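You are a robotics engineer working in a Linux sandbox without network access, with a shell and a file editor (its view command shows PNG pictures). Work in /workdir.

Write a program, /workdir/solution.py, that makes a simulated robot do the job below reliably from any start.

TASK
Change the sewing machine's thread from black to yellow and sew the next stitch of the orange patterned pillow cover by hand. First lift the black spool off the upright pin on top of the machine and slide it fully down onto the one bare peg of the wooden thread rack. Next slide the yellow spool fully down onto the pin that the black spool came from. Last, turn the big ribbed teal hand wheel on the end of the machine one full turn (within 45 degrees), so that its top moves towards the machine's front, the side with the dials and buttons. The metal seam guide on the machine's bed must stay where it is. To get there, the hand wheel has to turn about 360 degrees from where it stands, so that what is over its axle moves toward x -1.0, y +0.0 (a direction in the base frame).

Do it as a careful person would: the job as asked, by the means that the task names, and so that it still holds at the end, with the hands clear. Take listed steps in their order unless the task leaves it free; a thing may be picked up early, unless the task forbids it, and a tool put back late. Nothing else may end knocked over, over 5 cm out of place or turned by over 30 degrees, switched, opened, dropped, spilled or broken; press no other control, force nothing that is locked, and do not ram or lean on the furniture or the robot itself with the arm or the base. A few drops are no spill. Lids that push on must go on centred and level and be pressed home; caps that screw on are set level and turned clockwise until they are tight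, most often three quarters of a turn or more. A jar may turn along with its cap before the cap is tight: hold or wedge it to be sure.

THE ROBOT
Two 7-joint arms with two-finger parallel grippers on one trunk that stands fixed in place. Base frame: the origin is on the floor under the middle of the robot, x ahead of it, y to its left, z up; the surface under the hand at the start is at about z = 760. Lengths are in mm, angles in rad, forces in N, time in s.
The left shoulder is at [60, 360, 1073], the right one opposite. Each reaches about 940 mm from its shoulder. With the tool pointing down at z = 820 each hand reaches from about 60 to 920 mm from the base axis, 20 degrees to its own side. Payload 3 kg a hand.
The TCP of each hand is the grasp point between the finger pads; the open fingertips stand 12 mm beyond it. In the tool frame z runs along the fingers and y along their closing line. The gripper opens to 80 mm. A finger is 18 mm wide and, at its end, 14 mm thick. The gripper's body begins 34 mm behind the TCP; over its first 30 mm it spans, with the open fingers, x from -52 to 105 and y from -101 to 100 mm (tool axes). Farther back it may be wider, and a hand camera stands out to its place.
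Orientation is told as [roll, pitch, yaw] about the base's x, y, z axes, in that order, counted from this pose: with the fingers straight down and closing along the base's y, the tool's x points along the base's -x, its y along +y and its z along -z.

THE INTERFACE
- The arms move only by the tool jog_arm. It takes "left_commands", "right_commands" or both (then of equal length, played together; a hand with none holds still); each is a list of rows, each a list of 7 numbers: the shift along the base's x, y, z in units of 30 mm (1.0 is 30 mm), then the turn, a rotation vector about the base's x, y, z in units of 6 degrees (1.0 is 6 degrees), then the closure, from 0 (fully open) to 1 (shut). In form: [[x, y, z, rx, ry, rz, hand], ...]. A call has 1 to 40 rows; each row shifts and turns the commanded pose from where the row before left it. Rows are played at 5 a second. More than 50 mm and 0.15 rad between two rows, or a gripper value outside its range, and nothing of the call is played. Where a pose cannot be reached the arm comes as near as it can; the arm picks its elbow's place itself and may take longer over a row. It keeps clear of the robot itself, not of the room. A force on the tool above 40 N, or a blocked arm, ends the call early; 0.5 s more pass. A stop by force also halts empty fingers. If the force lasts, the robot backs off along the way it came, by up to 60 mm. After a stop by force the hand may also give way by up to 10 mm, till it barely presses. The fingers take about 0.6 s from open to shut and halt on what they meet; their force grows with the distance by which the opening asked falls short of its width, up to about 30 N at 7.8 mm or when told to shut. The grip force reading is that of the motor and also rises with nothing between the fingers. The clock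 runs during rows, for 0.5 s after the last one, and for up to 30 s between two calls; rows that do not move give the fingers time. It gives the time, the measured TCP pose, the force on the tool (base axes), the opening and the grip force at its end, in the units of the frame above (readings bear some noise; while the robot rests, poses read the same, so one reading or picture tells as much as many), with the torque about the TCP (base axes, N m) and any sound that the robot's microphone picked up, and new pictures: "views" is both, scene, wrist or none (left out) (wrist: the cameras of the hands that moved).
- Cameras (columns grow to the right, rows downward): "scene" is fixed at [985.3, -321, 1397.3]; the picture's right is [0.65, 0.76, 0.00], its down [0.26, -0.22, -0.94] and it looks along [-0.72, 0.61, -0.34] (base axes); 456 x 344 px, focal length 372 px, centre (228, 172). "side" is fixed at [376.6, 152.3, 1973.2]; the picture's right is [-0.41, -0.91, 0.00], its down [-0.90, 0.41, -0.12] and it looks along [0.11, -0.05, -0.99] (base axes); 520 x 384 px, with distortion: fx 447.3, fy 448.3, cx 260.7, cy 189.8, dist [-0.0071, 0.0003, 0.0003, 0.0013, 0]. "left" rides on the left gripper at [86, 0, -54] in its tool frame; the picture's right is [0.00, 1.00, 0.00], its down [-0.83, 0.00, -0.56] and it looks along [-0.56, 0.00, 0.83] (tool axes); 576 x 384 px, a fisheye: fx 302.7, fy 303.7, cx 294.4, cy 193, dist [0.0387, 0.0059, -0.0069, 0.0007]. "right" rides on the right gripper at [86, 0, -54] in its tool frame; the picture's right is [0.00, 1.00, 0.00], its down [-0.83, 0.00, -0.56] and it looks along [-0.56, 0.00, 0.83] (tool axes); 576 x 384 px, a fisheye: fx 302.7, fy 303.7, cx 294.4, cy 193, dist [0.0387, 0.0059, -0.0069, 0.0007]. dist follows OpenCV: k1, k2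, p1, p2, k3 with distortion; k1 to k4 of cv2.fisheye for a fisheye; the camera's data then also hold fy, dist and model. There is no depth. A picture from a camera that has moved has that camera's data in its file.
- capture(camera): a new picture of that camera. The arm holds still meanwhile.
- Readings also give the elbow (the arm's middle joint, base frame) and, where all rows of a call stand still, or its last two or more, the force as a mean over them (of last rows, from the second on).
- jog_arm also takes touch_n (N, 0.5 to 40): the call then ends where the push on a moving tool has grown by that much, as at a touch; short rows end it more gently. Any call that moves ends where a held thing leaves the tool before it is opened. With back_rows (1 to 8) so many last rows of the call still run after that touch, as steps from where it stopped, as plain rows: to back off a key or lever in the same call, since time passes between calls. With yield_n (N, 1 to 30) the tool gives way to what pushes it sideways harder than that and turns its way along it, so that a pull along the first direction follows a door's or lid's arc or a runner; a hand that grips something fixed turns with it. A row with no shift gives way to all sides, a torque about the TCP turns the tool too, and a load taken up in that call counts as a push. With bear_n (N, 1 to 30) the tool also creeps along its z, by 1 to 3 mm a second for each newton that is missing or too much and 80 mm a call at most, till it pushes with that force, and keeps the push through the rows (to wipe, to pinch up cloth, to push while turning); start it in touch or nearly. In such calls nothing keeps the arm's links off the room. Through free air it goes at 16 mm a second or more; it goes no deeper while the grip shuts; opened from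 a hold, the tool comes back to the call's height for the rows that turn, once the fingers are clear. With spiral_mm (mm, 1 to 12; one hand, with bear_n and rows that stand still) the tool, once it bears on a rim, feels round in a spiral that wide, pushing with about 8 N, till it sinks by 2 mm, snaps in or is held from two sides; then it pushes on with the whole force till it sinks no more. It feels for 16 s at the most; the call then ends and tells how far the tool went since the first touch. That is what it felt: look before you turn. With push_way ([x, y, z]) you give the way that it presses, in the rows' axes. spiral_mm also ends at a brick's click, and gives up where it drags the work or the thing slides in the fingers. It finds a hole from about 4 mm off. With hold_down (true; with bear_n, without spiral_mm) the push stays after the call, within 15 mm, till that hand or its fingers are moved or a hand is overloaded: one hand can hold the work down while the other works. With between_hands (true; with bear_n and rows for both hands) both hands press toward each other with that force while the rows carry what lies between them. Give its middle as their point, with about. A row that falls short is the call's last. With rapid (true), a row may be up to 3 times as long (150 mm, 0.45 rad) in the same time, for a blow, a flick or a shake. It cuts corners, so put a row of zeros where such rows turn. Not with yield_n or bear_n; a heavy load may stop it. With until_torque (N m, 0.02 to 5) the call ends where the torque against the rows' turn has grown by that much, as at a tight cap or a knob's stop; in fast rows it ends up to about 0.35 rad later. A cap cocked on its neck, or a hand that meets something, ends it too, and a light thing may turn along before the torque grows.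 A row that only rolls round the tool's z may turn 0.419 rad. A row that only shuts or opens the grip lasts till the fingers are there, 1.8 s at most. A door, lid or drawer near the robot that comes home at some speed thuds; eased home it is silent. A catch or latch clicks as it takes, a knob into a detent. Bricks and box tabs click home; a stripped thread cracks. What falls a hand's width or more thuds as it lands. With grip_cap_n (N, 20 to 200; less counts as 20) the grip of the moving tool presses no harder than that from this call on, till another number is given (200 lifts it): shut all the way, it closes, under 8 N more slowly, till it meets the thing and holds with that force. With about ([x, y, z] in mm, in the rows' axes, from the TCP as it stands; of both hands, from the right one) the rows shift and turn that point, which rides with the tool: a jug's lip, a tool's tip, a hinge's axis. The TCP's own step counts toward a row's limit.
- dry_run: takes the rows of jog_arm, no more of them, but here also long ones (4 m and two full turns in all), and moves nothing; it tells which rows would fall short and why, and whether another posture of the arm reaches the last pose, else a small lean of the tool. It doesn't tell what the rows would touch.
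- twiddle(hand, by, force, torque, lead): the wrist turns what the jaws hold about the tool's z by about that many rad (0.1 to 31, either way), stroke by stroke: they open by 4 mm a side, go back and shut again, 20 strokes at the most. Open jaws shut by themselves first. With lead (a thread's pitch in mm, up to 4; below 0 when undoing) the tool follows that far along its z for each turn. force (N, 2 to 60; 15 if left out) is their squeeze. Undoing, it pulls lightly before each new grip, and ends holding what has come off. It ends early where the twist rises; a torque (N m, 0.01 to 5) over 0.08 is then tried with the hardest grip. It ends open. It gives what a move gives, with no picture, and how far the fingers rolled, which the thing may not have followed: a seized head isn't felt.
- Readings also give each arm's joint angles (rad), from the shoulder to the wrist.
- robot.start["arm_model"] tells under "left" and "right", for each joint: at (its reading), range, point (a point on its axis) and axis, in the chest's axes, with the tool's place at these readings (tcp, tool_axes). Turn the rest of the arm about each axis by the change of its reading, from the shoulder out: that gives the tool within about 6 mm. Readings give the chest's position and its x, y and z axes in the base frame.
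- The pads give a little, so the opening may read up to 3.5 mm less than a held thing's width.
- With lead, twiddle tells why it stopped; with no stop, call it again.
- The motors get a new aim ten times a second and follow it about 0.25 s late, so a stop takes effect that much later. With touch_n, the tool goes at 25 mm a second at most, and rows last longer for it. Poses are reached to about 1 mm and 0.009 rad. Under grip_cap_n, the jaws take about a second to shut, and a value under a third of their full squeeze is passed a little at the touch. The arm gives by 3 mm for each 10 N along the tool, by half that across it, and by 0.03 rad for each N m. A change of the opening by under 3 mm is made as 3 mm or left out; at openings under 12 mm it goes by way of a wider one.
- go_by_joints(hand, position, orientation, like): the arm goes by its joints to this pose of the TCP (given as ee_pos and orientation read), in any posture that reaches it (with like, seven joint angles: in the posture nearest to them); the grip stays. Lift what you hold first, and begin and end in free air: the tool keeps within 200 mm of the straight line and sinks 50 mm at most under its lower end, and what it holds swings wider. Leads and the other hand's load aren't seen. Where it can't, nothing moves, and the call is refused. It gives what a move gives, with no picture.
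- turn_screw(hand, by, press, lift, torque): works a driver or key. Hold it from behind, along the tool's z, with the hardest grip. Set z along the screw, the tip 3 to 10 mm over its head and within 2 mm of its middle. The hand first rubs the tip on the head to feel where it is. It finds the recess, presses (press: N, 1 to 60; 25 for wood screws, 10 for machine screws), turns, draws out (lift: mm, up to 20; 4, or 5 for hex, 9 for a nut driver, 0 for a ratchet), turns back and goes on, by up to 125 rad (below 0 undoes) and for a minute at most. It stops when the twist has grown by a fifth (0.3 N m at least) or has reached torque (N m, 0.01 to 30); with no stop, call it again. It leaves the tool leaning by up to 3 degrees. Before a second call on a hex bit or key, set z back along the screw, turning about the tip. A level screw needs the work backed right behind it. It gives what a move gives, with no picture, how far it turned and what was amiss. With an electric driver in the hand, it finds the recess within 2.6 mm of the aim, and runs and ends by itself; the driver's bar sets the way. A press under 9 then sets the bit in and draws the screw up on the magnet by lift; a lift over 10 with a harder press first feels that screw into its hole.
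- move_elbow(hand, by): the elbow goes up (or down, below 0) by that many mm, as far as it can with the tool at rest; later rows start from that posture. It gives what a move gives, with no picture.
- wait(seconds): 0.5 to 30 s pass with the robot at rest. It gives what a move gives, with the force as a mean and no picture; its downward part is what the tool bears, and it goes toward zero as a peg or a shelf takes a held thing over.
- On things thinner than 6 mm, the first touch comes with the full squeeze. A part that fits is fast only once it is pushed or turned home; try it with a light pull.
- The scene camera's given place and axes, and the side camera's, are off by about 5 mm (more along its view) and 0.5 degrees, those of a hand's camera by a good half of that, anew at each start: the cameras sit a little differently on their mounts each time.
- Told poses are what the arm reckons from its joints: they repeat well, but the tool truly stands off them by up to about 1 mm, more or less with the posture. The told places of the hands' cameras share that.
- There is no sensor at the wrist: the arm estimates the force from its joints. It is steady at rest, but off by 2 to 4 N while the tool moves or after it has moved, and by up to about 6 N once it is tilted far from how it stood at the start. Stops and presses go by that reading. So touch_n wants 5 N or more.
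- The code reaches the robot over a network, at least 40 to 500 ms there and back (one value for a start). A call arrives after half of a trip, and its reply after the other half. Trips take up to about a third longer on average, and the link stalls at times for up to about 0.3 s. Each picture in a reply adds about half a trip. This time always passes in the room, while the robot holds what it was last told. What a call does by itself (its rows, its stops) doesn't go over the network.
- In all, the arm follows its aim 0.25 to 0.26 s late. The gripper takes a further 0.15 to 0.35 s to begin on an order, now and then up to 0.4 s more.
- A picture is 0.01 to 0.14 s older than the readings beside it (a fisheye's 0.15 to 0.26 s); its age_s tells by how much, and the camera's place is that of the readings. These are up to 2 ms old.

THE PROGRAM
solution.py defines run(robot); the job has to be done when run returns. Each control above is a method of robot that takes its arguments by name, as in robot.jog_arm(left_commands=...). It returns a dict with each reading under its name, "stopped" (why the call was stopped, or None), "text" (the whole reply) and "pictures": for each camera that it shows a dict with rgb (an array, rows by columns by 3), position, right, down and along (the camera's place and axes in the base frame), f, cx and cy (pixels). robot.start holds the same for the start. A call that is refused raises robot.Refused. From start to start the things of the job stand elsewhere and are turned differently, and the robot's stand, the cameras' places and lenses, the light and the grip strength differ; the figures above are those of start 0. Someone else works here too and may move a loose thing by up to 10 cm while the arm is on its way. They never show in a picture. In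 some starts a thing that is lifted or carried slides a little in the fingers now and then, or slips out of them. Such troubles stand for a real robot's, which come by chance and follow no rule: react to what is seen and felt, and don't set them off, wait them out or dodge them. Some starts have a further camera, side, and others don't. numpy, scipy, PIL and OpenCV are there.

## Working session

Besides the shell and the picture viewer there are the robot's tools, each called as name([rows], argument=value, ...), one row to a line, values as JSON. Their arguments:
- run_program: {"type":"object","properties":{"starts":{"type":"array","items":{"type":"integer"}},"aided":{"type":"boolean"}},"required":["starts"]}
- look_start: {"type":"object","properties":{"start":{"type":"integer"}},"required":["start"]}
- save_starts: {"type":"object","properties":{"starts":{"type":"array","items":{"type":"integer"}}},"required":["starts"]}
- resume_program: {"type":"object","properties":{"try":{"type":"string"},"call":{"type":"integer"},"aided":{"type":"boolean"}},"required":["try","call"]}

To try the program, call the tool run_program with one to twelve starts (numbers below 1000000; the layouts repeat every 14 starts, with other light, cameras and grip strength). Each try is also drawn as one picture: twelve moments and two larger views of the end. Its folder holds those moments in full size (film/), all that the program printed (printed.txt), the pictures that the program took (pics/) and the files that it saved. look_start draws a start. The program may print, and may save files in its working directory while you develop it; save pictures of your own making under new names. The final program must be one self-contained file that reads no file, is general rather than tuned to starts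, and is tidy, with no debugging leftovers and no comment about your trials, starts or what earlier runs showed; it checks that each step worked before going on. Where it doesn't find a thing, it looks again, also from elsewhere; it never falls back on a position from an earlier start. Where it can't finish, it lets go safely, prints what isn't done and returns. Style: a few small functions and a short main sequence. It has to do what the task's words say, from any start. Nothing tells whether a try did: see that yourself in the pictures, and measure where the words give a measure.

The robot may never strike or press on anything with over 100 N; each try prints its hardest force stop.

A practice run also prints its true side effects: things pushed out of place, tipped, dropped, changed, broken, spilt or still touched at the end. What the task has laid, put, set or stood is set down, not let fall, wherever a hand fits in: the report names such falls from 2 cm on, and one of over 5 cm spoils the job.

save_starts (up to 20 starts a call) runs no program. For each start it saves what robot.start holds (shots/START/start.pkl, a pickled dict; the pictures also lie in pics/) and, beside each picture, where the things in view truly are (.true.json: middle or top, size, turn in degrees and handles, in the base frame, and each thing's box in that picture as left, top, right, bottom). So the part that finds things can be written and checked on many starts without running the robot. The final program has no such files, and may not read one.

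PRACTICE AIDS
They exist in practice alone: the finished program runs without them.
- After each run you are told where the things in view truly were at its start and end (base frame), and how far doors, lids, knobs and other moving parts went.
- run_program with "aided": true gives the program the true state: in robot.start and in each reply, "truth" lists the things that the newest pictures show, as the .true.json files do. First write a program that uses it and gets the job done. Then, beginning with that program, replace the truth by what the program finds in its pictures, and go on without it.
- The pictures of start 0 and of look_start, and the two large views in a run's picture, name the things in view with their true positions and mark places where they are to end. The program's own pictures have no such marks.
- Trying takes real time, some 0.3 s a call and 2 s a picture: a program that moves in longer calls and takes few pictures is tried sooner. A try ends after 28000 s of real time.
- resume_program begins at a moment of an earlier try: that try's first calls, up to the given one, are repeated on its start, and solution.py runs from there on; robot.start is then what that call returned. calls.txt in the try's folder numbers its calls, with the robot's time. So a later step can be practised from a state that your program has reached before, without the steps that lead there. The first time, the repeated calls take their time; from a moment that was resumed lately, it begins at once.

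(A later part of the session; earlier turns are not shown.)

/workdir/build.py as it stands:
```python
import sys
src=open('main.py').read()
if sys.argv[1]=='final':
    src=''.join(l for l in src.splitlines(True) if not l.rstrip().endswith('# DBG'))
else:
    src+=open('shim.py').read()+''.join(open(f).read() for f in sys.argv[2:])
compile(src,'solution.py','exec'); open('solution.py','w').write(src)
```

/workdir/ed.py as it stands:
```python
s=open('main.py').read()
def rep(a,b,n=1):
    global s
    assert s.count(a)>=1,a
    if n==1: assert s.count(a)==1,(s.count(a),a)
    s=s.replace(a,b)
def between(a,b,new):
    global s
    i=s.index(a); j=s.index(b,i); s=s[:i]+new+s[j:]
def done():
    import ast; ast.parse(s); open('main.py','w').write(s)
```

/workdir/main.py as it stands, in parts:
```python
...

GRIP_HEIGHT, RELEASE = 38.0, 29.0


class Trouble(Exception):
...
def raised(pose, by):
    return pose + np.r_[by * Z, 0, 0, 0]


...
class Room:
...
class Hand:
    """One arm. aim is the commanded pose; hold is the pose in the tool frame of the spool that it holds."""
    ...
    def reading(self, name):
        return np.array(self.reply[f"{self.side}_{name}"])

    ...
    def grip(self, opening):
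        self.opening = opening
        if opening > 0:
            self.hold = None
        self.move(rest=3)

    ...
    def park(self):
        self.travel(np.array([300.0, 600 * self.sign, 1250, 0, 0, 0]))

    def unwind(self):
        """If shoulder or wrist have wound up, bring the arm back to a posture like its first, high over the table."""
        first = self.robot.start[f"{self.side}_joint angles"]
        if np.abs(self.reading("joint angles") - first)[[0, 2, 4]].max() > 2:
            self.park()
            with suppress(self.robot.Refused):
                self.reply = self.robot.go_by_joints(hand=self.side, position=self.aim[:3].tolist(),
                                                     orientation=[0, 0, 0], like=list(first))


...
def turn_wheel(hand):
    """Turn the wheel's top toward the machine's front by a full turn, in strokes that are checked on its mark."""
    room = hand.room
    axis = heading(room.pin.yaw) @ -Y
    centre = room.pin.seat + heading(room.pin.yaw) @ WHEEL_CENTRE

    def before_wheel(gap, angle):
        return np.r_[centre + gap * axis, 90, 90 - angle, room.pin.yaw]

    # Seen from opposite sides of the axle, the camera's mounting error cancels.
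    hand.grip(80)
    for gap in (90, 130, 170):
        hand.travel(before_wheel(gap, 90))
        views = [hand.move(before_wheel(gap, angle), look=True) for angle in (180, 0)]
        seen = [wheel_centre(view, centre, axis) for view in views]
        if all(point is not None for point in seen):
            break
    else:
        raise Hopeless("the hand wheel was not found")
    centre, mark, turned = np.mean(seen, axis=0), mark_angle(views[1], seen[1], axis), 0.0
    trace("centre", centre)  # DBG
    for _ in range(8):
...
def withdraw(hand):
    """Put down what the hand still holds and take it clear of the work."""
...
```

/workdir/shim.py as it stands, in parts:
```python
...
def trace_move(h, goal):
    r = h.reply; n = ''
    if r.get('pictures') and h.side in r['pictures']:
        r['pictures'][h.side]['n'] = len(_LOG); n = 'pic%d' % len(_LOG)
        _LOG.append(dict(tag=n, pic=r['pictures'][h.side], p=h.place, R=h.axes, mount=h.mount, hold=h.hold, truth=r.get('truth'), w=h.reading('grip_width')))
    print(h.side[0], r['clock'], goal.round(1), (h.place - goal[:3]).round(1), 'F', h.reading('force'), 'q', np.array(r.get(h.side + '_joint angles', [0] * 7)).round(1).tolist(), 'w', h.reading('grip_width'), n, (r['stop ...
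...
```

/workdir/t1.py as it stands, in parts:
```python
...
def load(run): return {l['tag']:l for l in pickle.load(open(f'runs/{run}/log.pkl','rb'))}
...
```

View /workdir/runs/015_start31/film.png

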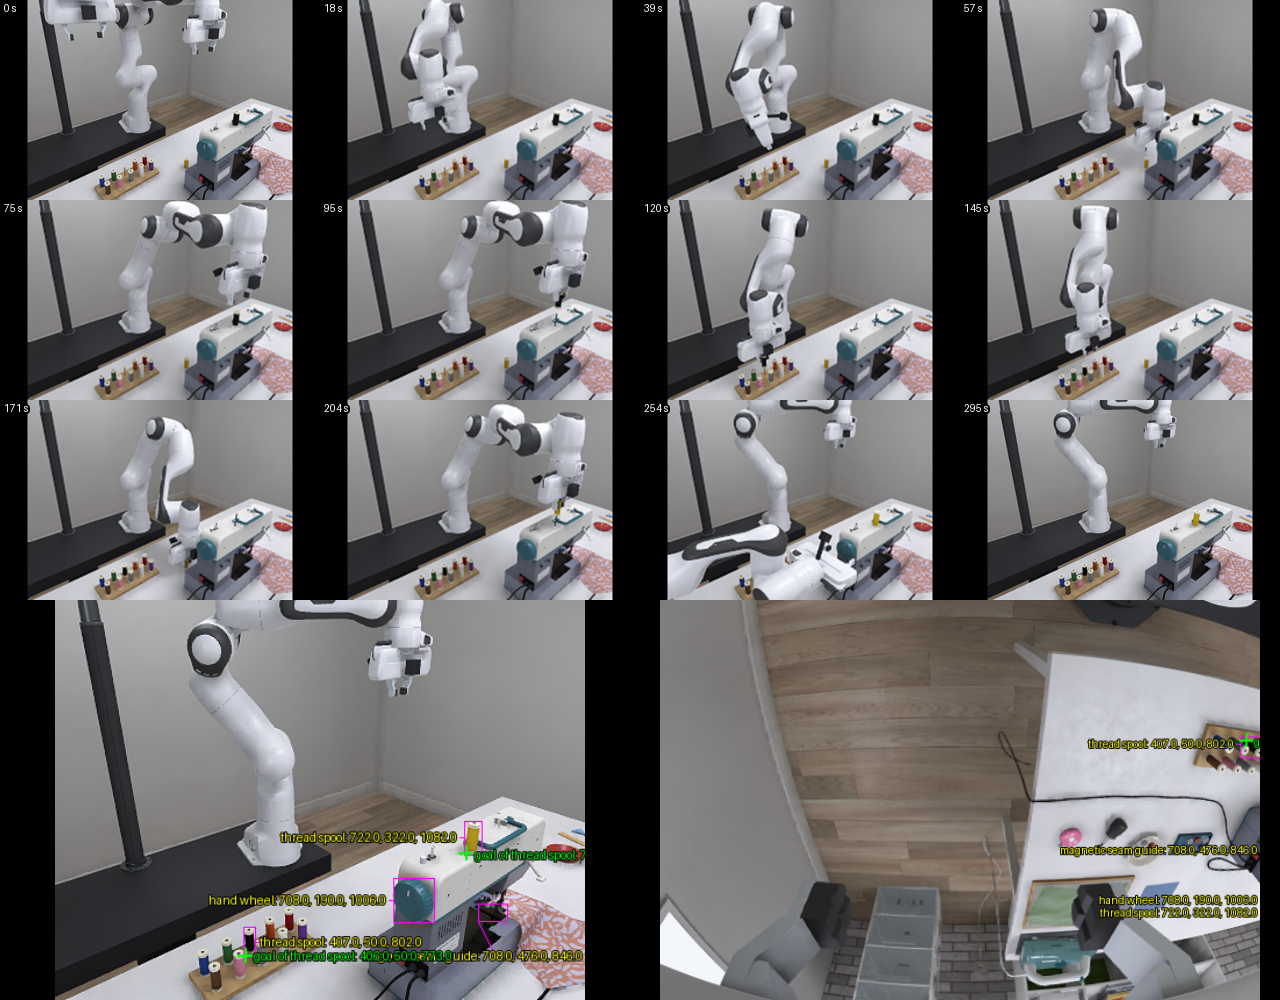

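```bash
cd /workdir; for d in runs/015_start* runs/012_start15 runs/012_start14; do echo $d; grep "^r" $d/out.txt | awk 'NR==2||NR==4||NR==5||NR==9||NR==11' | sed 's/F \[[^]]*\]//' | cut -c1-170; done; python - <<'EOF'
import pickle,glob,numpy as np
np.set_printoptions(precision=2,suppress=True,linewidth=200)
for i in range(14):
    s=pickle.load(open(f'shots/{i}/start.pkl','rb'))
    if i==0: print(s.keys()); print(s['arm_model']['right'])
    print(i,s['chest position'],s['right_ee_pos'],s['right_joint angles'],s['left_ee_pos'],s['left_joint angles'])
EOF
```

```text
runs/015_start22
r 5.4 [ 300. -600. 1250.    0.    0.    0.] [-0.1  1.1  0.2]  q [0.4, -1.0, -0.7, 2.2, -0.6, 1.8, -0.1] w 80.0  
r 209.0 [ 661.9   99.9 1004.9   90.     0.     0.7] [0.4 1.4 0.5]  q [2.7, -1.3, -1.8, 1.7, 0.8, 0.5, -0.6] w 80.0  
r 209.9 [ 661.9   99.9 1004.9   90.     0.     0.7] [ 0.3 -0.1  0.6]  q [2.7, -1.3, -1.8, 1.7, 0.8, 0.5, -0.6] w 80.0  
r 223.0 [ 657.3  182.9 1005.7   90.    90.     0.7] [-0.  -0.7  0.2]  q [2.9, -1.6, -1.6, 1.6, 0.1, 0.3, 1.4] w 80.0  
r 230.3 [ 657.3  182.9 1005.7   90.   -95.     0.7] [ 0.7 -0.4  0.4]  q [2.9, -1.7, -1.6, 1.6, 0.1, 0.3, -1.8] w 69.8  
runs/015_start23
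r 5.3 [ 300. -600. 1250.    0.    0.    0.] [0.4 0.1 0.3]  q [0.2, -0.9, -0.6, 2.2, -0.5, 1.7, -0.3] w 79.9  
r 230.6 [ 662.4   49.6 1005.6   90.     0.     1.4] [ 1.  -1.5  0.9]  q [0.9, 0.7, -0.7, 1.8, 2.1, 1.6, -0.7] w 79.9  
r 231.6 [ 662.4   49.6 1005.6   90.     0.     1.4] [0.3 1.1 0.5]  q [0.9, 0.7, -0.7, 1.8, 2.1, 1.6, -0.7] w 79.9  
r 244.8 [ 659.4  132.5 1005.4   90.    90.     1.4] [0.7 0.5 0.2]  q [0.8, 0.8, -0.5, 1.6, 2.1, 1.4, 0.9] w 79.9  
r 252.1 [ 659.4  132.5 1005.4   90.   -95.     1.4] [-1.2  0.1  1.9]  q [1.1, 0.9, -0.9, 1.6, 2.4, 1.6, -2.3] w 69.9  
runs/015_start24
r 5.9 [ 300. -600. 1250.    0.    0.    0.] [ 0.2  0.8 -0.3]  q [0.5, -1.0, -0.7, 2.2, -0.6, 1.8, -0.1] w 80.1  
r 245.7 [ 657.7   50.5 1007.    90.     0.    -0.1] [ 1.4  1.1 -0.9]  q [2.5, -1.4, -1.7, 1.8, 0.5, 0.4, -0.5] w 80.1  
r 246.8 [ 657.7   50.5 1007.    90.     0.    -0.1] [ 0.4 -0.  -0. ]  q [2.5, -1.4, -1.7, 1.8, 0.5, 0.4, -0.5] w 80.1  
r 261.0 [ 657.3  133.5 1005.8   90.    90.    -0.1] [-0.3 -0.1  0.3]  q [2.8, -1.2, -2.0, 1.6, 1.1, 0.6, 0.8] w 80.1  
r 268.7 [ 657.3  133.5 1005.8   90.   -95.    -0.1] [ 0.6 -0.7  0.4]  q [2.7, -1.6, -1.7, 1.7, 0.2, 0.3, -1.9] w 69.9  
runs/015_start25
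r 5.2 [ 300. -600. 1250.    0.    0.    0.] [ 0.5  0.  -0.2]  q [0.4, -1.0, -0.6, 2.2, -0.5, 1.8, -0.2] w 80.0  
r 217.3 [ 661.   101.3 1005.7   90.     0.     0.6] [-1.6  0.4 -0. ]  q [2.7, -1.2, -1.9, 1.7, 1.0, 0.6, -0.7] w 80.0  
r 218.2 [ 661.   101.3 1005.7   90.     0.     0.6] [ 0.6 -0.5 -0. ]  q [2.7, -1.2, -1.9, 1.7, 1.0, 0.6, -0.7] w 80.0  
r 231.6 [ 658.1  184.3 1005.8   90.    90.     0.6] [ 0.5 -1.4  0.2]  q [2.9, -1.7, -1.6, 1.6, -0.1, 0.3, 1.5] w 80.0  
r 239.1 [ 658.1  184.3 1005.8   90.   -95.     0.6] [ 0.2 -0.9  1.2]  q [2.9, -1.7, -1.6, 1.6, -0.2, 0.3, -1.7] w 69.9  
runs/015_start26
r 5.3 [ 300. -600. 1250.    0.    0.    0.] [ 0.   0.4 -0.3]  q [0.2, -0.9, -0.6, 2.2, -0.4, 1.7, -0.3] w 79.9  
r 241.1 [ 660.4   49.3 1006.3   90.     0.     0.6] [ 1.4 -0.6 -0.2]  q [0.8, 0.7, -0.6, 1.8, 2.1, 1.6, -0.7] w 79.9  
r 242.2 [ 660.4   49.3 1006.3   90.     0.     0.6] [0.2 0.  0.3]  q [0.8, 0.7, -0.6, 1.8, 2.1, 1.6, -0.7] w 79.9  
r 255.9 [ 658.4  132.2 1005.6   90.    90.     0.6] [-0.7 -0.   0.4]  q [0.8, 0.7, -0.4, 1.6, 2.1, 1.4, 0.8] w 79.9  
r 263.4 [ 658.4  132.2 1005.6   90.   -95.     0.6] [-0.4 -0.1  0.5]  q [1.1, 0.8, -0.7, 1.6, 2.3, 1.5, -2.3] w 69.8  
runs/015_start27
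r 5.5 [ 300. -600. 1250.    0.    0.    0.] [-0.8 -0.5  0.7]  q [0.1, -0.8, -0.5, 2.2, -0.4, 1.7, -0.4] w 79.9  
r 250.9 [ 658.8    0.1 1006.9   90.     0.     0.3] [-1.   0.6  0.6]  q [0.7, 0.6, -0.5, 1.8, 2.0, 1.6, -0.8] w 79.9  
r 252.1 [ 658.8    0.1 1006.9   90.     0.     0.3] [ 0.5 -0.6  1.2]  q [0.7, 0.6, -0.5, 1.8, 2.0, 1.6, -0.8] w 79.9  
r 266.2 [ 658.2   83.1 1006.    90.    90.     0.3] [ 0.8 -0.1  0.2]  q [0.7, 0.7, -0.3, 1.7, 2.0, 1.4, 0.8] w 79.9  
r 273.9 [ 658.2   83.1 1006.    90.   -95.     0.3] [-0.4 -0.2  1. ]  q [0.9, 0.7, -0.6, 1.7, 2.1, 1.5, -2.4] w 70.0  
runs/015_start28
r 5.6 [ 300. -600. 1250.    0.    0.    0.] [0.5 0.1 0.3]  q [0.6, -1.1, -0.7, 2.2, -0.6, 1.9, -0.0] w 80.0  
r 207.8 [ 609.8  101.  1006.5   90.     0.     0.6] [ 0.9  0.9 -0.1]  q [2.6, -1.6, -1.6, 1.9, 0.3, 0.2, -0.3] w 80.0  
r 208.9 [ 609.8  101.  1006.5   90.     0.     0.6] [ 0.4  0.2 -0.2]  q [2.6, -1.6, -1.6, 1.9, 0.3, 0.2, -0.3] w 80.0  
r 222.3 [ 608.   184.  1005.6   90.    90.     0.6] [ 0.   0.4 -0.1]  q [2.9, -1.3, -1.8, 1.7, 1.0, 0.4, 0.8] w 80.0  
r 229.8 [ 608.   184.  1005.6   90.   -95.     0.6] [-0.1  0.5  1.4]  q [2.8, -1.6, -1.6, 1.8, 0.1, 0.2, -1.9] w 69.9  
runs/015_start29
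r 5.1 [ 300. -600. 1250.    0.    0.    0.] [-0.3 -0.2  0.5]  q [0.0, -0.8, -0.5, 2.2, -0.4, 1.7, -0.4] w 80.1  
r 214.4 [ 709.6   50.1 1005.4   90.     0.     0. ] [0.1 0.3 0. ]  q [0.6, 0.8, -0.3, 1.6, 2.0, 1.5, -0.7] w 80.1  
r 215.4 [ 709.6   50.1 1005.4   90.     0.     0. ] [ 0.7 -0.1  0.2]  q [0.6, 0.8, -0.3, 1.5, 2.0, 1.5, -0.7] w 80.1  
r 228.8 [ 707.4  133.1 1005.3   90.    90.     0. ] [ 0.3 -0.2 -0.2]  q [0.6, 0.8, -0.2, 1.4, 2.0, 1.3, 0.9] w 80.1  
r 236.2 [ 707.4  133.1 1005.3   90.   -95.     0. ] [ 0.5 -0.3  1.4]  q [0.8, 0.9, -0.5, 1.4, 2.1, 1.4, -2.3] w 70.0  
runs/015_start30
r 5.2 [ 300. -600. 1250.    0.    0.    0.] [0.2 0.6 0. ]  q [0.1, -0.9, -0.5, 2.2, -0.4, 1.7, -0.3] w 80.0  
r 651.5 [ 657.8   -1.  1006.    90.     0.     0. ] [ 0.7 -0.3 -1. ]  q [0.7, 0.6, -0.5, 1.8, 2.0, 1.6, -0.8] w 80.0  
r 652.6 [ 657.8   -1.  1006.    90.     0.     0. ] [ 0.5 -0.3  0.3]  q [0.7, 0.6, -0.5, 1.8, 2.0, 1.6, -0.8] w 80.0  
r 666.6 [ 658.5   82.  1005.4   90.    90.     0. ] [0.3 0.4 0.5]  q [0.7, 0.7, -0.4, 1.7, 2.0, 1.4, 0.8] w 80.0  
r 674.3 [ 658.5   82.  1005.4   90.   -95.     0. ] [-0.1  0.4  0.2]  q [1.0, 0.8, -0.7, 1.7, 2.2, 1.6, -2.4] w 69.8  
runs/015_start31
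r 6.0 [ 300. -600. 1250.    0.    0.    0.] [ 0.1 -0.1  0.4]  q [0.3, -1.0, -0.6, 2.2, -0.5, 1.8, -0.2] w 79.9  
r 240.1 [ 710.9  100.1 1004.7   90.     0.     0.4] [-1.1  0.5  0.3]  q [2.8, -1.2, -2.0, 1.5, 1.0, 0.7, -0.6] w 79.9  
r 241.3 [ 710.9  100.1 1004.7   90.     0.     0.4] [-0.1 -0.8  0.4]  q [2.8, -1.2, -2.0, 1.5, 1.0, 0.7, -0.6] w 79.9  
r 254.7 [ 707.9  183.1 1005.5   90.    90.     0.4] [  0.6 -32.8   0.9]  q [2.9, -1.7, -1.6, 1.4, -0.1, 0.5, 1.5] w 79.9  
r 257.2 [ 708.1  155.1 1005.5   90.    90.     0.4] [-1.1 -3.9 -0.1]  q [2.9, -1.7, -1.6, 1.4, -0.1, 0.4, 1.5] w 79.9  
runs/015_start32
r 5.3 [ 300. -600. 1250.    0.    0.    0.] [0.4 0.8 0.4]  q [0.3, -1.0, -0.6, 2.2, -0.5, 1.8, -0.2] w 79.9  
r 204.4 [ 660.    50.  1006.7   90.     0.     0.7] [ 1.5  1.1 -1. ]  q [2.6, -1.2, -1.9, 1.8, 0.9, 0.6, -0.7] w 79.9  
r 205.4 [ 660.    50.  1006.7   90.     0.     0.7] [0.3 0.4 0.8]  q [2.6, -1.2, -1.9, 1.8, 0.9, 0.6, -0.7] w 79.9  
r 218.9 [ 658.3  133.  1005.7   90.    90.     0.7] [-0.1 -0.3  0.3]  q [2.9, -1.1, -2.0, 1.6, 1.1, 0.6, 0.8] w 79.9  
r 226.3 [ 658.3  133.  1005.7   90.   -95.     0.7] [-0.2  0.   0.2]  q [2.7, -1.6, -1.7, 1.7, 0.3, 0.3, -2.0] w 69.9  
runs/015_start33
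r 5.3 [ 300. -600. 1250.    0.    0.    0.] [0.9 0.1 0.3]  q [0.4, -1.0, -0.6, 2.2, -0.5, 1.8, -0.2] w 79.9  
r 276.6 [ 609.6   48.8 1005.7   90.     0.     0.4] [ 1.2  0.4 -0. ]  q [2.5, -1.3, -1.7, 2.0, 0.8, 0.4, -0.7] w 79.9  
r 277.6 [ 609.6   48.8 1005.7   90.     0.     0.4] [-0.  -0.3  0.2]  q [2.5, -1.3, -1.7, 2.0, 0.8, 0.4, -0.7] w 79.9  
r 291.0 [ 607.2  131.8 1006.4   90.    90.     0.4] [0.6 0.1 0.5]  q [2.7, -1.1, -1.9, 1.8, 1.2, 0.5, 0.7] w 79.9  
r 298.4 [ 607.2  131.8 1006.4   90.   -95.     0.4] [0.7 0.4 0.8]  q [2.6, -1.6, -1.6, 1.9, 0.2, 0.2, -2.0] w 69.9  
runs/012_start15
r 5.4 [ 300. -600. 1250.    0.    0.    0.] [-0.2  0.1  0. ]  q [-0.4  1.7 -0.3] w 79.9  
r 529.1 [ 708.5   49.2 1008.7   90.     0.     0.4] [ 0.9 -1.  -0.4]  q [ 2.1  1.6 -0.7] w 79.9  
r 530.2 [ 708.5   49.2 1008.7   90.     0.     0.4] [0.6 0.6 0.2]  q [ 2.1  1.6 -0.7] w 79.9  
r 544.0 [ 707.3  132.2 1004.6   90.    90.     0.4] [0.5 1.  0.5]  q [2.1 1.4 0.9] w 79.9  
r 552.1 [ 707.3  132.2 1004.6   90.   -95.     0.4] [0.7 0.5 0.7]  q [ 2.3  1.5 -2.2] w 69.9  
runs/012_start14
r 6.4 [ 300. -600. 1250.    0.    0.    0.] [0.9 0.3 0.4]  q [-0.5  1.7 -0.2] w 80.0  
r 365.6 [ 610.7   99.7 1006.4   90.     0.     0.8] [ 0.8 -0.  -0. ]  q [ 2.2  1.6 -0.7] w 80.0  
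r 366.9 [ 610.7   99.7 1006.4   90.     0.     0.8] [-0.3 -0.7 -0.1]  q [ 2.2  1.6 -0.7] w 80.0  
r 381.8 [ 606.8  182.7 1004.5   90.    90.     0.8] [-0.4 -0.5 -0.1]  q [2.2 1.4 0.8] w 80.0  
r 389.9 [ 606.8  182.7 1004.5   90.   -95.     0.8] [ 0.2 -0.1  1.6]  q [ 2.5  1.6 -2.2] w 69.9  
dict_keys(['stopped', 'text', 'clock', 'left_ee_pos', 'left_orientation', 'left_force', 'left_moment', 'left_grip_width', 'left_finger_force', 'left_joint angles', 'left_elbow', 'right_ee_pos', 'right_orientation', 'right_force', 'right_moment', 'right_grip_width', 'right_finger_force', 'right_joint angles', 'right_elbow', 'chest position', 'chest axes', 'pictures', 'arm_model'])
{'at': [0.55309, -0.04695, 0.08954, 1.52193, 0.00401, 1.66592, 0.6428], 'range': [[-2.86234, 2.86234], [-1.72788, 1.72788], [-2.86234, 2.86234], [0.10472, 3.03687], [-2.86234, 2.86234], [-0.57596, 3.12414], [-3.64774, 2.07694]], 'point': [[60.0, -360.0, 0.0], [60.0, -360.0, 0.0], [47.4, -367.8, 315.7], [113.4, -318.4, 319.5], [412.8, -93.7, 438.3], [412.8, -93.7, 438.3], [483.3, -40.9, 331.3]], 'axis': [[0.0, 0.0, 1.0], [-0.5253, 0.8509, 0.0], [-0.0399, -0.0246, 0.9989], [-0.5992, 0.8006, -0.0042], [0.7967, 0.5968, 0.0955], [-0.5995, 0.8004, -0.0003], [0.0006, 0.0001, -1.0]], 'slides': [False, False, False, False, False, False, False], 'tcp': [483.4, -40.9, 231.3], 'tool_axes': [[-1.0, 0.0, -0.0006], [0.0, 1.0, 0.0001], [0.0006, 0.0001, -1.0]]}
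0 [-0.1, 0.0, 1073.1] [483.4, -40.6, 1304.3] [0.553, -0.047, 0.089, 1.522, 0.003, 1.665, 0.642] [512.4, 372.1, 1384.7] [0.049, -0.187, -0.063, 1.456, -0.012, 1.873, -0.016]
1 [0.0, 0.1, 1073.0] [406.9, -54.7, 1366.4] [0.585, -0.188, 0.115, 1.51, 0.021, 1.819, 0.703] [498.7, 357.2, 1362.2] [0.073, -0.267, -0.052, 1.602, -0.014, 1.806, 0.017]
2 [0.0, 0.0, 1073.0] [403.0, -77.9, 1395.4] [0.48, -0.199, 0.169, 1.433, 0.035, 1.901, 0.656] [459.8, 280.8, 1286.3] [0.07, -0.443, 0.094, 1.969, 0.04, 1.616, 0.155]
3 [-0.1, 0.0, 1073.2] [480.7, -65.6, 1351.6] [0.51, -0.04, 0.098, 1.386, 0.003, 1.796, 0.607] [439.5, 315.9, 1295.8] [0.017, -0.511, 0.068, 1.998, 0.033, 1.655, 0.08]
4 [-0.0, -0.0, 1072.9] [477.7, -84.8, 1300.1] [0.475, -0.148, 0.096, 1.648, 0.014, 1.642, 0.571] [422.6, 353.3, 1284.9] [0.042, -0.574, -0.016, 2.075, -0.007, 1.641, 0.026]
5 [0.2, -0.1, 1072.9] [477.5, -83.9, 1295.6] [0.478, -0.152, 0.094, 1.663, 0.014, 1.63, 0.572] [471.8, 395.4, 1359.0] [-0.058, -0.347, -0.021, 1.688, -0.005, 1.801, -0.08]
6 [-0.0, -0.2, 1072.8] [573.1, -121.4, 1294.1] [0.354, 0.066, 0.086, 1.41, -0.005, 1.663, 0.44] [521.1, 408.9, 1320.6] [-0.063, -0.243, -0.035, 1.691, -0.009, 1.691, -0.099]
7 [0.1, 0.1, 1073.0] [406.7, -56.1, 1359.9] [0.543, -0.202, 0.147, 1.541, 0.03, 1.801, 0.693] [481.4, 384.1, 1295.4] [-0.014, -0.391, -0.033, 1.899, -0.014, 1.634, -0.044]
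8 [0.2, -0.0, 1073.0] [482.1, -55.6, 1321.6] [0.504, -0.059, 0.115, 1.491, 0.007, 1.712, 0.62] [477.5, 367.1, 1305.1] [0.047, -0.396, -0.047, 1.88, -0.019, 1.658, 0.0]
9 [0.1, 0.2, 1072.9] [483.2, -43.5, 1287.8] [0.552, -0.068, 0.087, 1.59, 0.005, 1.62, 0.637] [530.1, 364.8, 1298.5] [0.038, -0.243, -0.038, 1.751, -0.017, 1.634, 0.003]
10 [-0.1, -0.1, 1072.9] [409.9, -3.0, 1332.3] [0.677, -0.113, 0.106, 1.522, 0.014, 1.733, 0.785] [477.9, 334.6, 1357.3] [0.051, -0.335, 0.007, 1.681, 0.002, 1.794, 0.058]
11 [-0.1, -0.1, 1072.9] [410.7, -10.8, 1358.9] [0.668, -0.093, 0.105, 1.424, 0.012, 1.808, 0.775] [396.7, 331.8, 1369.8] [0.026, -0.546, 0.033, 1.82, 0.019, 1.868, 0.061]
12 [-0.1, -0.0, 1072.7] [410.0, -21.8, 1362.2] [0.675, -0.113, 0.084, 1.44, 0.01, 1.817, 0.761] [407.2, 365.6, 1345.9] [0.016, -0.552, -0.021, 1.894, -0.01, 1.803, -0.005]
13 [0.0, 0.2, 1072.9] [475.4, -99.1, 1341.7] [0.447, -0.133, 0.101, 1.52, 0.014, 1.754, 0.552] [512.2, 314.9, 1379.1] [0.024, -0.19, 0.063, 1.475, 0.012, 1.857, 0.089]
```

```bash
cd /workdir; python - <<'EOF'
import re,glob,numpy as np,ast
np.set_printoptions(precision=1,suppress=True,linewidth=200)
for d in sorted(glob.glob('runs/015_start*')):
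    Q=np.array([ast.literal_eval(re.search(r'q (\[[^]]*\])',l).group(1)) for l in open(d+'/out.txt') if l.startswith('l ')])
    txt=open(d+'/out.txt').read()
    print(d[-7:],Q.min(0),Q.max(0),'entries',txt.count('ENTRY'),'troubles',txt.count('TROUBLE'), 'minsupport',min(float(l.split()[-1]) for l in txt.splitlines() if 'HOLD' in l))
EOF
grep -n "TROUBLE\|GRASP\|ENTRY\|SEAT\|HOLD\|left the\|held" runs/015_start30/out.txt | cut -c1-200 | head -90
```

```text
start22 [-1.  -0.8  0.1  1.6 -0.7  0.3 -1. ] [0.2 0.4 1.5 2.7 0.4 1.8 1.5] entries 3 troubles 0 minsupport 0.89
start23 [-2.5 -0.6  0.4  1.4 -1.2  0.4 -0.5] [0.1 1.2 2.5 2.8 0.4 2.  1.8] entries 2 troubles 1 minsupport 0.89
start24 [-2.5 -0.6  0.4  1.5 -1.2  0.6 -0.5] [0.  1.2 2.5 2.6 0.4 2.  1.9] entries 3 troubles 1 minsupport 0.85
start25 [-0.9 -0.8  0.   1.6 -0.7  0.2 -1. ] [0.3 0.4 1.4 2.8 0.4 1.8 1.5] entries 3 troubles 0 minsupport 0.9
start26 [-2.5 -0.8 -0.5  1.6 -0.7  0.4 -0.8] [0.3 1.2 2.4 2.7 0.8 2.  1.8] entries 2 troubles 0 minsupport 0.79
start27 [-1.3 -0.8 -0.3  1.5 -0.5  0.2 -0.6] [0.4 0.4 2.3 2.7 0.8 1.8 1.9] entries 2 troubles 0 minsupport 0.76
start28 [-1.2 -0.7 -0.   1.8 -0.7  0.3 -1. ] [0.3 0.3 2.3 2.8 0.7 1.8 1.5] entries 2 troubles 0 minsupport 0.87
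start29 [-1.1 -0.7  0.2  1.3 -0.8  0.5 -1. ] [0.2 0.6 1.3 2.5 0.4 1.8 1.8] entries 2 troubles 0 minsupport 0.72
start30 [-1.5 -1.3 -2.2  1.5 -2.5 -0.1 -2.5] [2.7 0.5 2.2 3.  1.5 2.1 2.1] entries 2 troubles 3 minsupport 0.4
start31 [-1.  -0.8  0.2  1.3 -0.6  0.4 -1. ] [0.2 0.5 1.1 2.6 0.2 1.8 1.6] entries 2 troubles 0 minsupport 0.86
start32 [-1.4 -0.8  0.2  1.5 -0.8  0.3 -1. ] [0.2 0.4 2.2 2.7 0.9 1.9 1.8] entries 2 troubles 0 minsupport 0.9
start33 [-0.7 -0.7 -0.1  1.7 -0.6  0.3 -0.9] [0.2 0.3 1.4 2.8 0.4 1.8 1.6] entries 6 troubles 0 minsupport 0.76
43:    GRASP [ 671.08  221.53 1093.16    0.      0.      0.16   44.     -7.33] [11.6]
51:    HOLD [ -0.42  -0.39  10.63  -0.02  -0.08 -28.  ] 0.95
57:    HOLD [  0.06  -0.53  10.57   0.03  -0.05 -28.  ] 0.96
61:    HOLD [ -0.41  -0.55  10.5    0.03  -0.05 -28.  ] 0.98
69:    HOLD [ -0.12  -0.45  10.47   0.07  -0.01 -28.  ] 0.96
75:    ENTRY [0. 0. 0.] [ 0.07 -0.01  1.69]
82:    HOLD [ -0.21  -0.48  10.42   0.09   0.02 -28.  ] 0.98
86:    HOLD [  0.02  -0.25  10.42   0.1    0.01 -28.  ] 0.97
87:    SEAT [ 0.57 -0.33  0.44]
110:    GRASP [480.36 173.51 798.79   0.     0.     0.16  44.    -7.33] [11.6]
118:    HOLD [ -0.03  -0.18   9.68   0.05  -0.01 -28.  ] 0.94
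120:l 178.9 [ 671.1  221.7 1172.8   -0.     0.1    0.2] [-190.8  -47.6 -253. ] F [-2.2 -2.1  0.4] q [0.0, -0.0, 0.4, 2.5, 0.0, 0.6, 0.4] w 0.0  stopped in row 4 (left hand): the held thing left the to
121:    TROUBLE the spool is not in the fingers
137:    GRASP [491.37 124.26 777.65   0.     0.    -1.64  79.    23.68] [2.59]
147:    HOLD [-0.34 -0.67  7.15  7.66 26.93  0.03] 0.98
162:    GRASP [421.26 228.1  777.22   0.   -20.   -73.24  43.8    5.78] [2.62]
194:    HOLD [-13.55   0.83  11.    26.26  -0.02  -9.71] 0.51
212:    GRASP [426.71 211.35 798.48   0.     0.     0.16  44.    -7.33] [11.6]
234:    HOLD [  0.69  -0.33   9.46   0.02  -0.06 -28.  ] 0.81
236:l 326.8 [ 671.8  221.9 1172.6   -0.1    0.     0.2] [-207.    -8.3 -261.2] F [-0.4  0.9  0.2] q [0.3, -0.1, 0.1, 2.6, 0.0, 0.6, 0.3] w 0.0  stopped in row 3 (left hand): the held thing left the to
237:    TROUBLE the spool is not in the fingers
253:    GRASP [439.68 261.35 777.65   0.     0.    83.14  43.8   19.36] [4.67]
277:    HOLD [-7.44  0.42  6.09 28.   -0.07  0.14] 0.76
292:    GRASP [390.32 328.95 777.22   0.   -20.   -89.67  43.8    5.91] [2.62]
316:    HOLD [-14.7   -0.69  12.01  26.33  -0.05  -9.53] 0.59
334:    GRASP [388.75 309.74 798.35   0.     0.     0.16  44.    -7.33] [11.6]
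356:    HOLD [  0.5   -0.29   9.09   0.02  -0.02 -28.  ] 0.80
358:l 477.4 [ 671.6  221.8 1172.3   -0.1    0.     0.2] [-140.8   43.   -56.9] F [-1.7  0.9 -1.3] q [0.4, -0.2, -0.2, 2.2, -0.0, 1.2, 0.2] w 0.0  stopped in row 11 (left hand): the held thing left the
359:    TROUBLE the spool is not in the fingers
375:    GRASP [441.32 226.74 777.22   0.   -20.    29.66  43.8    5.41] [2.62]
407:    HOLD [-19.14   0.19  15.3   26.2    0.12  -9.88] 0.40
423:    GRASP [425.95 207.18 798.19   0.     0.     0.16  44.    -7.33] [11.6]
445:    HOLD [  0.51  -0.6    8.93  -0.01   0.11 -28.  ] 0.81
464:    HOLD [  0.38  -0.69   8.89  -0.04   0.12 -28.  ] 0.81
486:    HOLD [  0.8   -0.48   8.49  -0.02   0.06 -28.  ] 0.81
492:    ENTRY [0. 0. 0.] [-0.76 -0.02  2.25]
513:    HOLD [  0.66   0.     8.75  -0.06   0.06 -28.  ] 0.81
531:    HOLD [  0.44  -0.5    8.81  -0.01   0.04 -28.  ] 0.79
532:    SEAT [ 0.01 -0.26 -0.37]
```

```bash
cd /workdir; cp main.py main_v7.py; python - <<'EOF'
exec(open('ed.py').read())
rep('''    def unwind(self):
        """If shoulder or wrist have wound up, bring the arm back to a posture like its first, high over the table."""
        first = self.robot.start[f"{self.side}_joint angles"]
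        if np.abs(self.reading("joint angles") - first)[[0, 2, 4]].max() > 2:
            self.park()
            with suppress(self.robot.Refused):
                self.reply = self.robot.go_by_joints(hand=self.side, position=self.aim[:3].tolist(),
                                                     orientation=[0, 0, 0], like=list(first))
''','''    def take_posture(self, pose, like):
        """Go by the joints, high over the table, to the pose in the posture nearest to like."""
        with suppress(self.robot.Refused):
            self.reply = self.robot.go_by_joints(hand=self.side, position=pose[:3].tolist(),
                                                 orientation=np.radians(pose[3:]).tolist(), like=list(like))
            self.aim, self.aim_axes = np.r_[self.place, pose[3:]], self.axes
            trace_move(self, pose)  # DBG

    def unwind(self):
        """If shoulder or wrist have wound up, bring the arm back to a posture like its first."""
        first = self.robot.start[f"{self.side}_joint angles"]
        if np.abs(self.reading("joint angles") - first)[[0, 2, 4]].max() > 2:
            self.park()
            self.take_posture(self.aim, first)
''')
rep('''GRIP_HEIGHT, RELEASE = 38.0, 29.0
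''','''GRIP_HEIGHT, RELEASE = 38.0, 29.0
ELBOW_UP = (0.5, 0.4, -0.3, 1.8, 1.9, 1.6, -0.8)  # Joint angles in rad: the right arm with its tool pointing left.
''')
rep('''    # Seen from opposite sides of the axle, the camera's mounting error cancels.
    hand.grip(80)
''','''    hand.grip(80)
    hand.take_posture(raised(before_wheel(250, 90), 160), ELBOW_UP)
    # Seen from opposite sides of the axle, the camera's mounting error cancels.
''')
done()
EOF
cat > probe.py <<'EOF'


def run(robot):
    room = Room()
    left, right = Hand(robot, "left", room), Hand(robot, "right", room)
    T = robot.start['truth']
    T = T['things'] if isinstance(T, dict) else T
    room.pin.seat = np.array([t['top'] for t in T if t['name'] == 'spool pin'][0], float) + [1.5, -1, 1]
    right.park(); left.park()
    turn_wheel(right)
    withdraw(right)
    print('Done')
EOF
python build.py dev probe.py; awk 'length>120' main.py; python - <<'EOF'
import json
for i in range(14):
    T=json.load(open(f'/workdir/shots/{i}/pics/000_left.true.json'))['things']
    print(i,[t['top'] for t in T if t['name']=='spool pin'])
EOF
grep -n "truth" base_dev.py | head
```

```text
0 [[622.0, 322.0, 1054.0]]
1 [[722.0, 272.0, 1054.0]]
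2 [[672.0, 222.0, 1054.0]]
3 [[722.0, 322.0, 1054.0]]
4 [[672.0, 272.0, 1054.0]]
5 [[622.0, 272.0, 1054.0]]
6 [[722.0, 272.0, 1054.0]]
7 [[672.0, 222.0, 1054.0]]
8 [[672.0, 322.0, 1054.0]]
9 [[672.0, 272.0, 1054.0]]
10 [[672.0, 272.0, 1054.0]]
11 [[672.0, 322.0, 1054.0]]
12 [[672.0, 272.0, 1054.0]]
13 [[672.0, 222.0, 1054.0]]
34:        if tag: LOG.append(dict(tag=tag,pic=s.r['pictures'][s.side],p=s.p,R=s.R,truth=s.r.get('truth'),w=s['grip_width']))
42:    def truth(s,name,key,pick=lambda v:True):
43:        for T in (s.r.get('truth') or [], s.robot.start['truth']):
```

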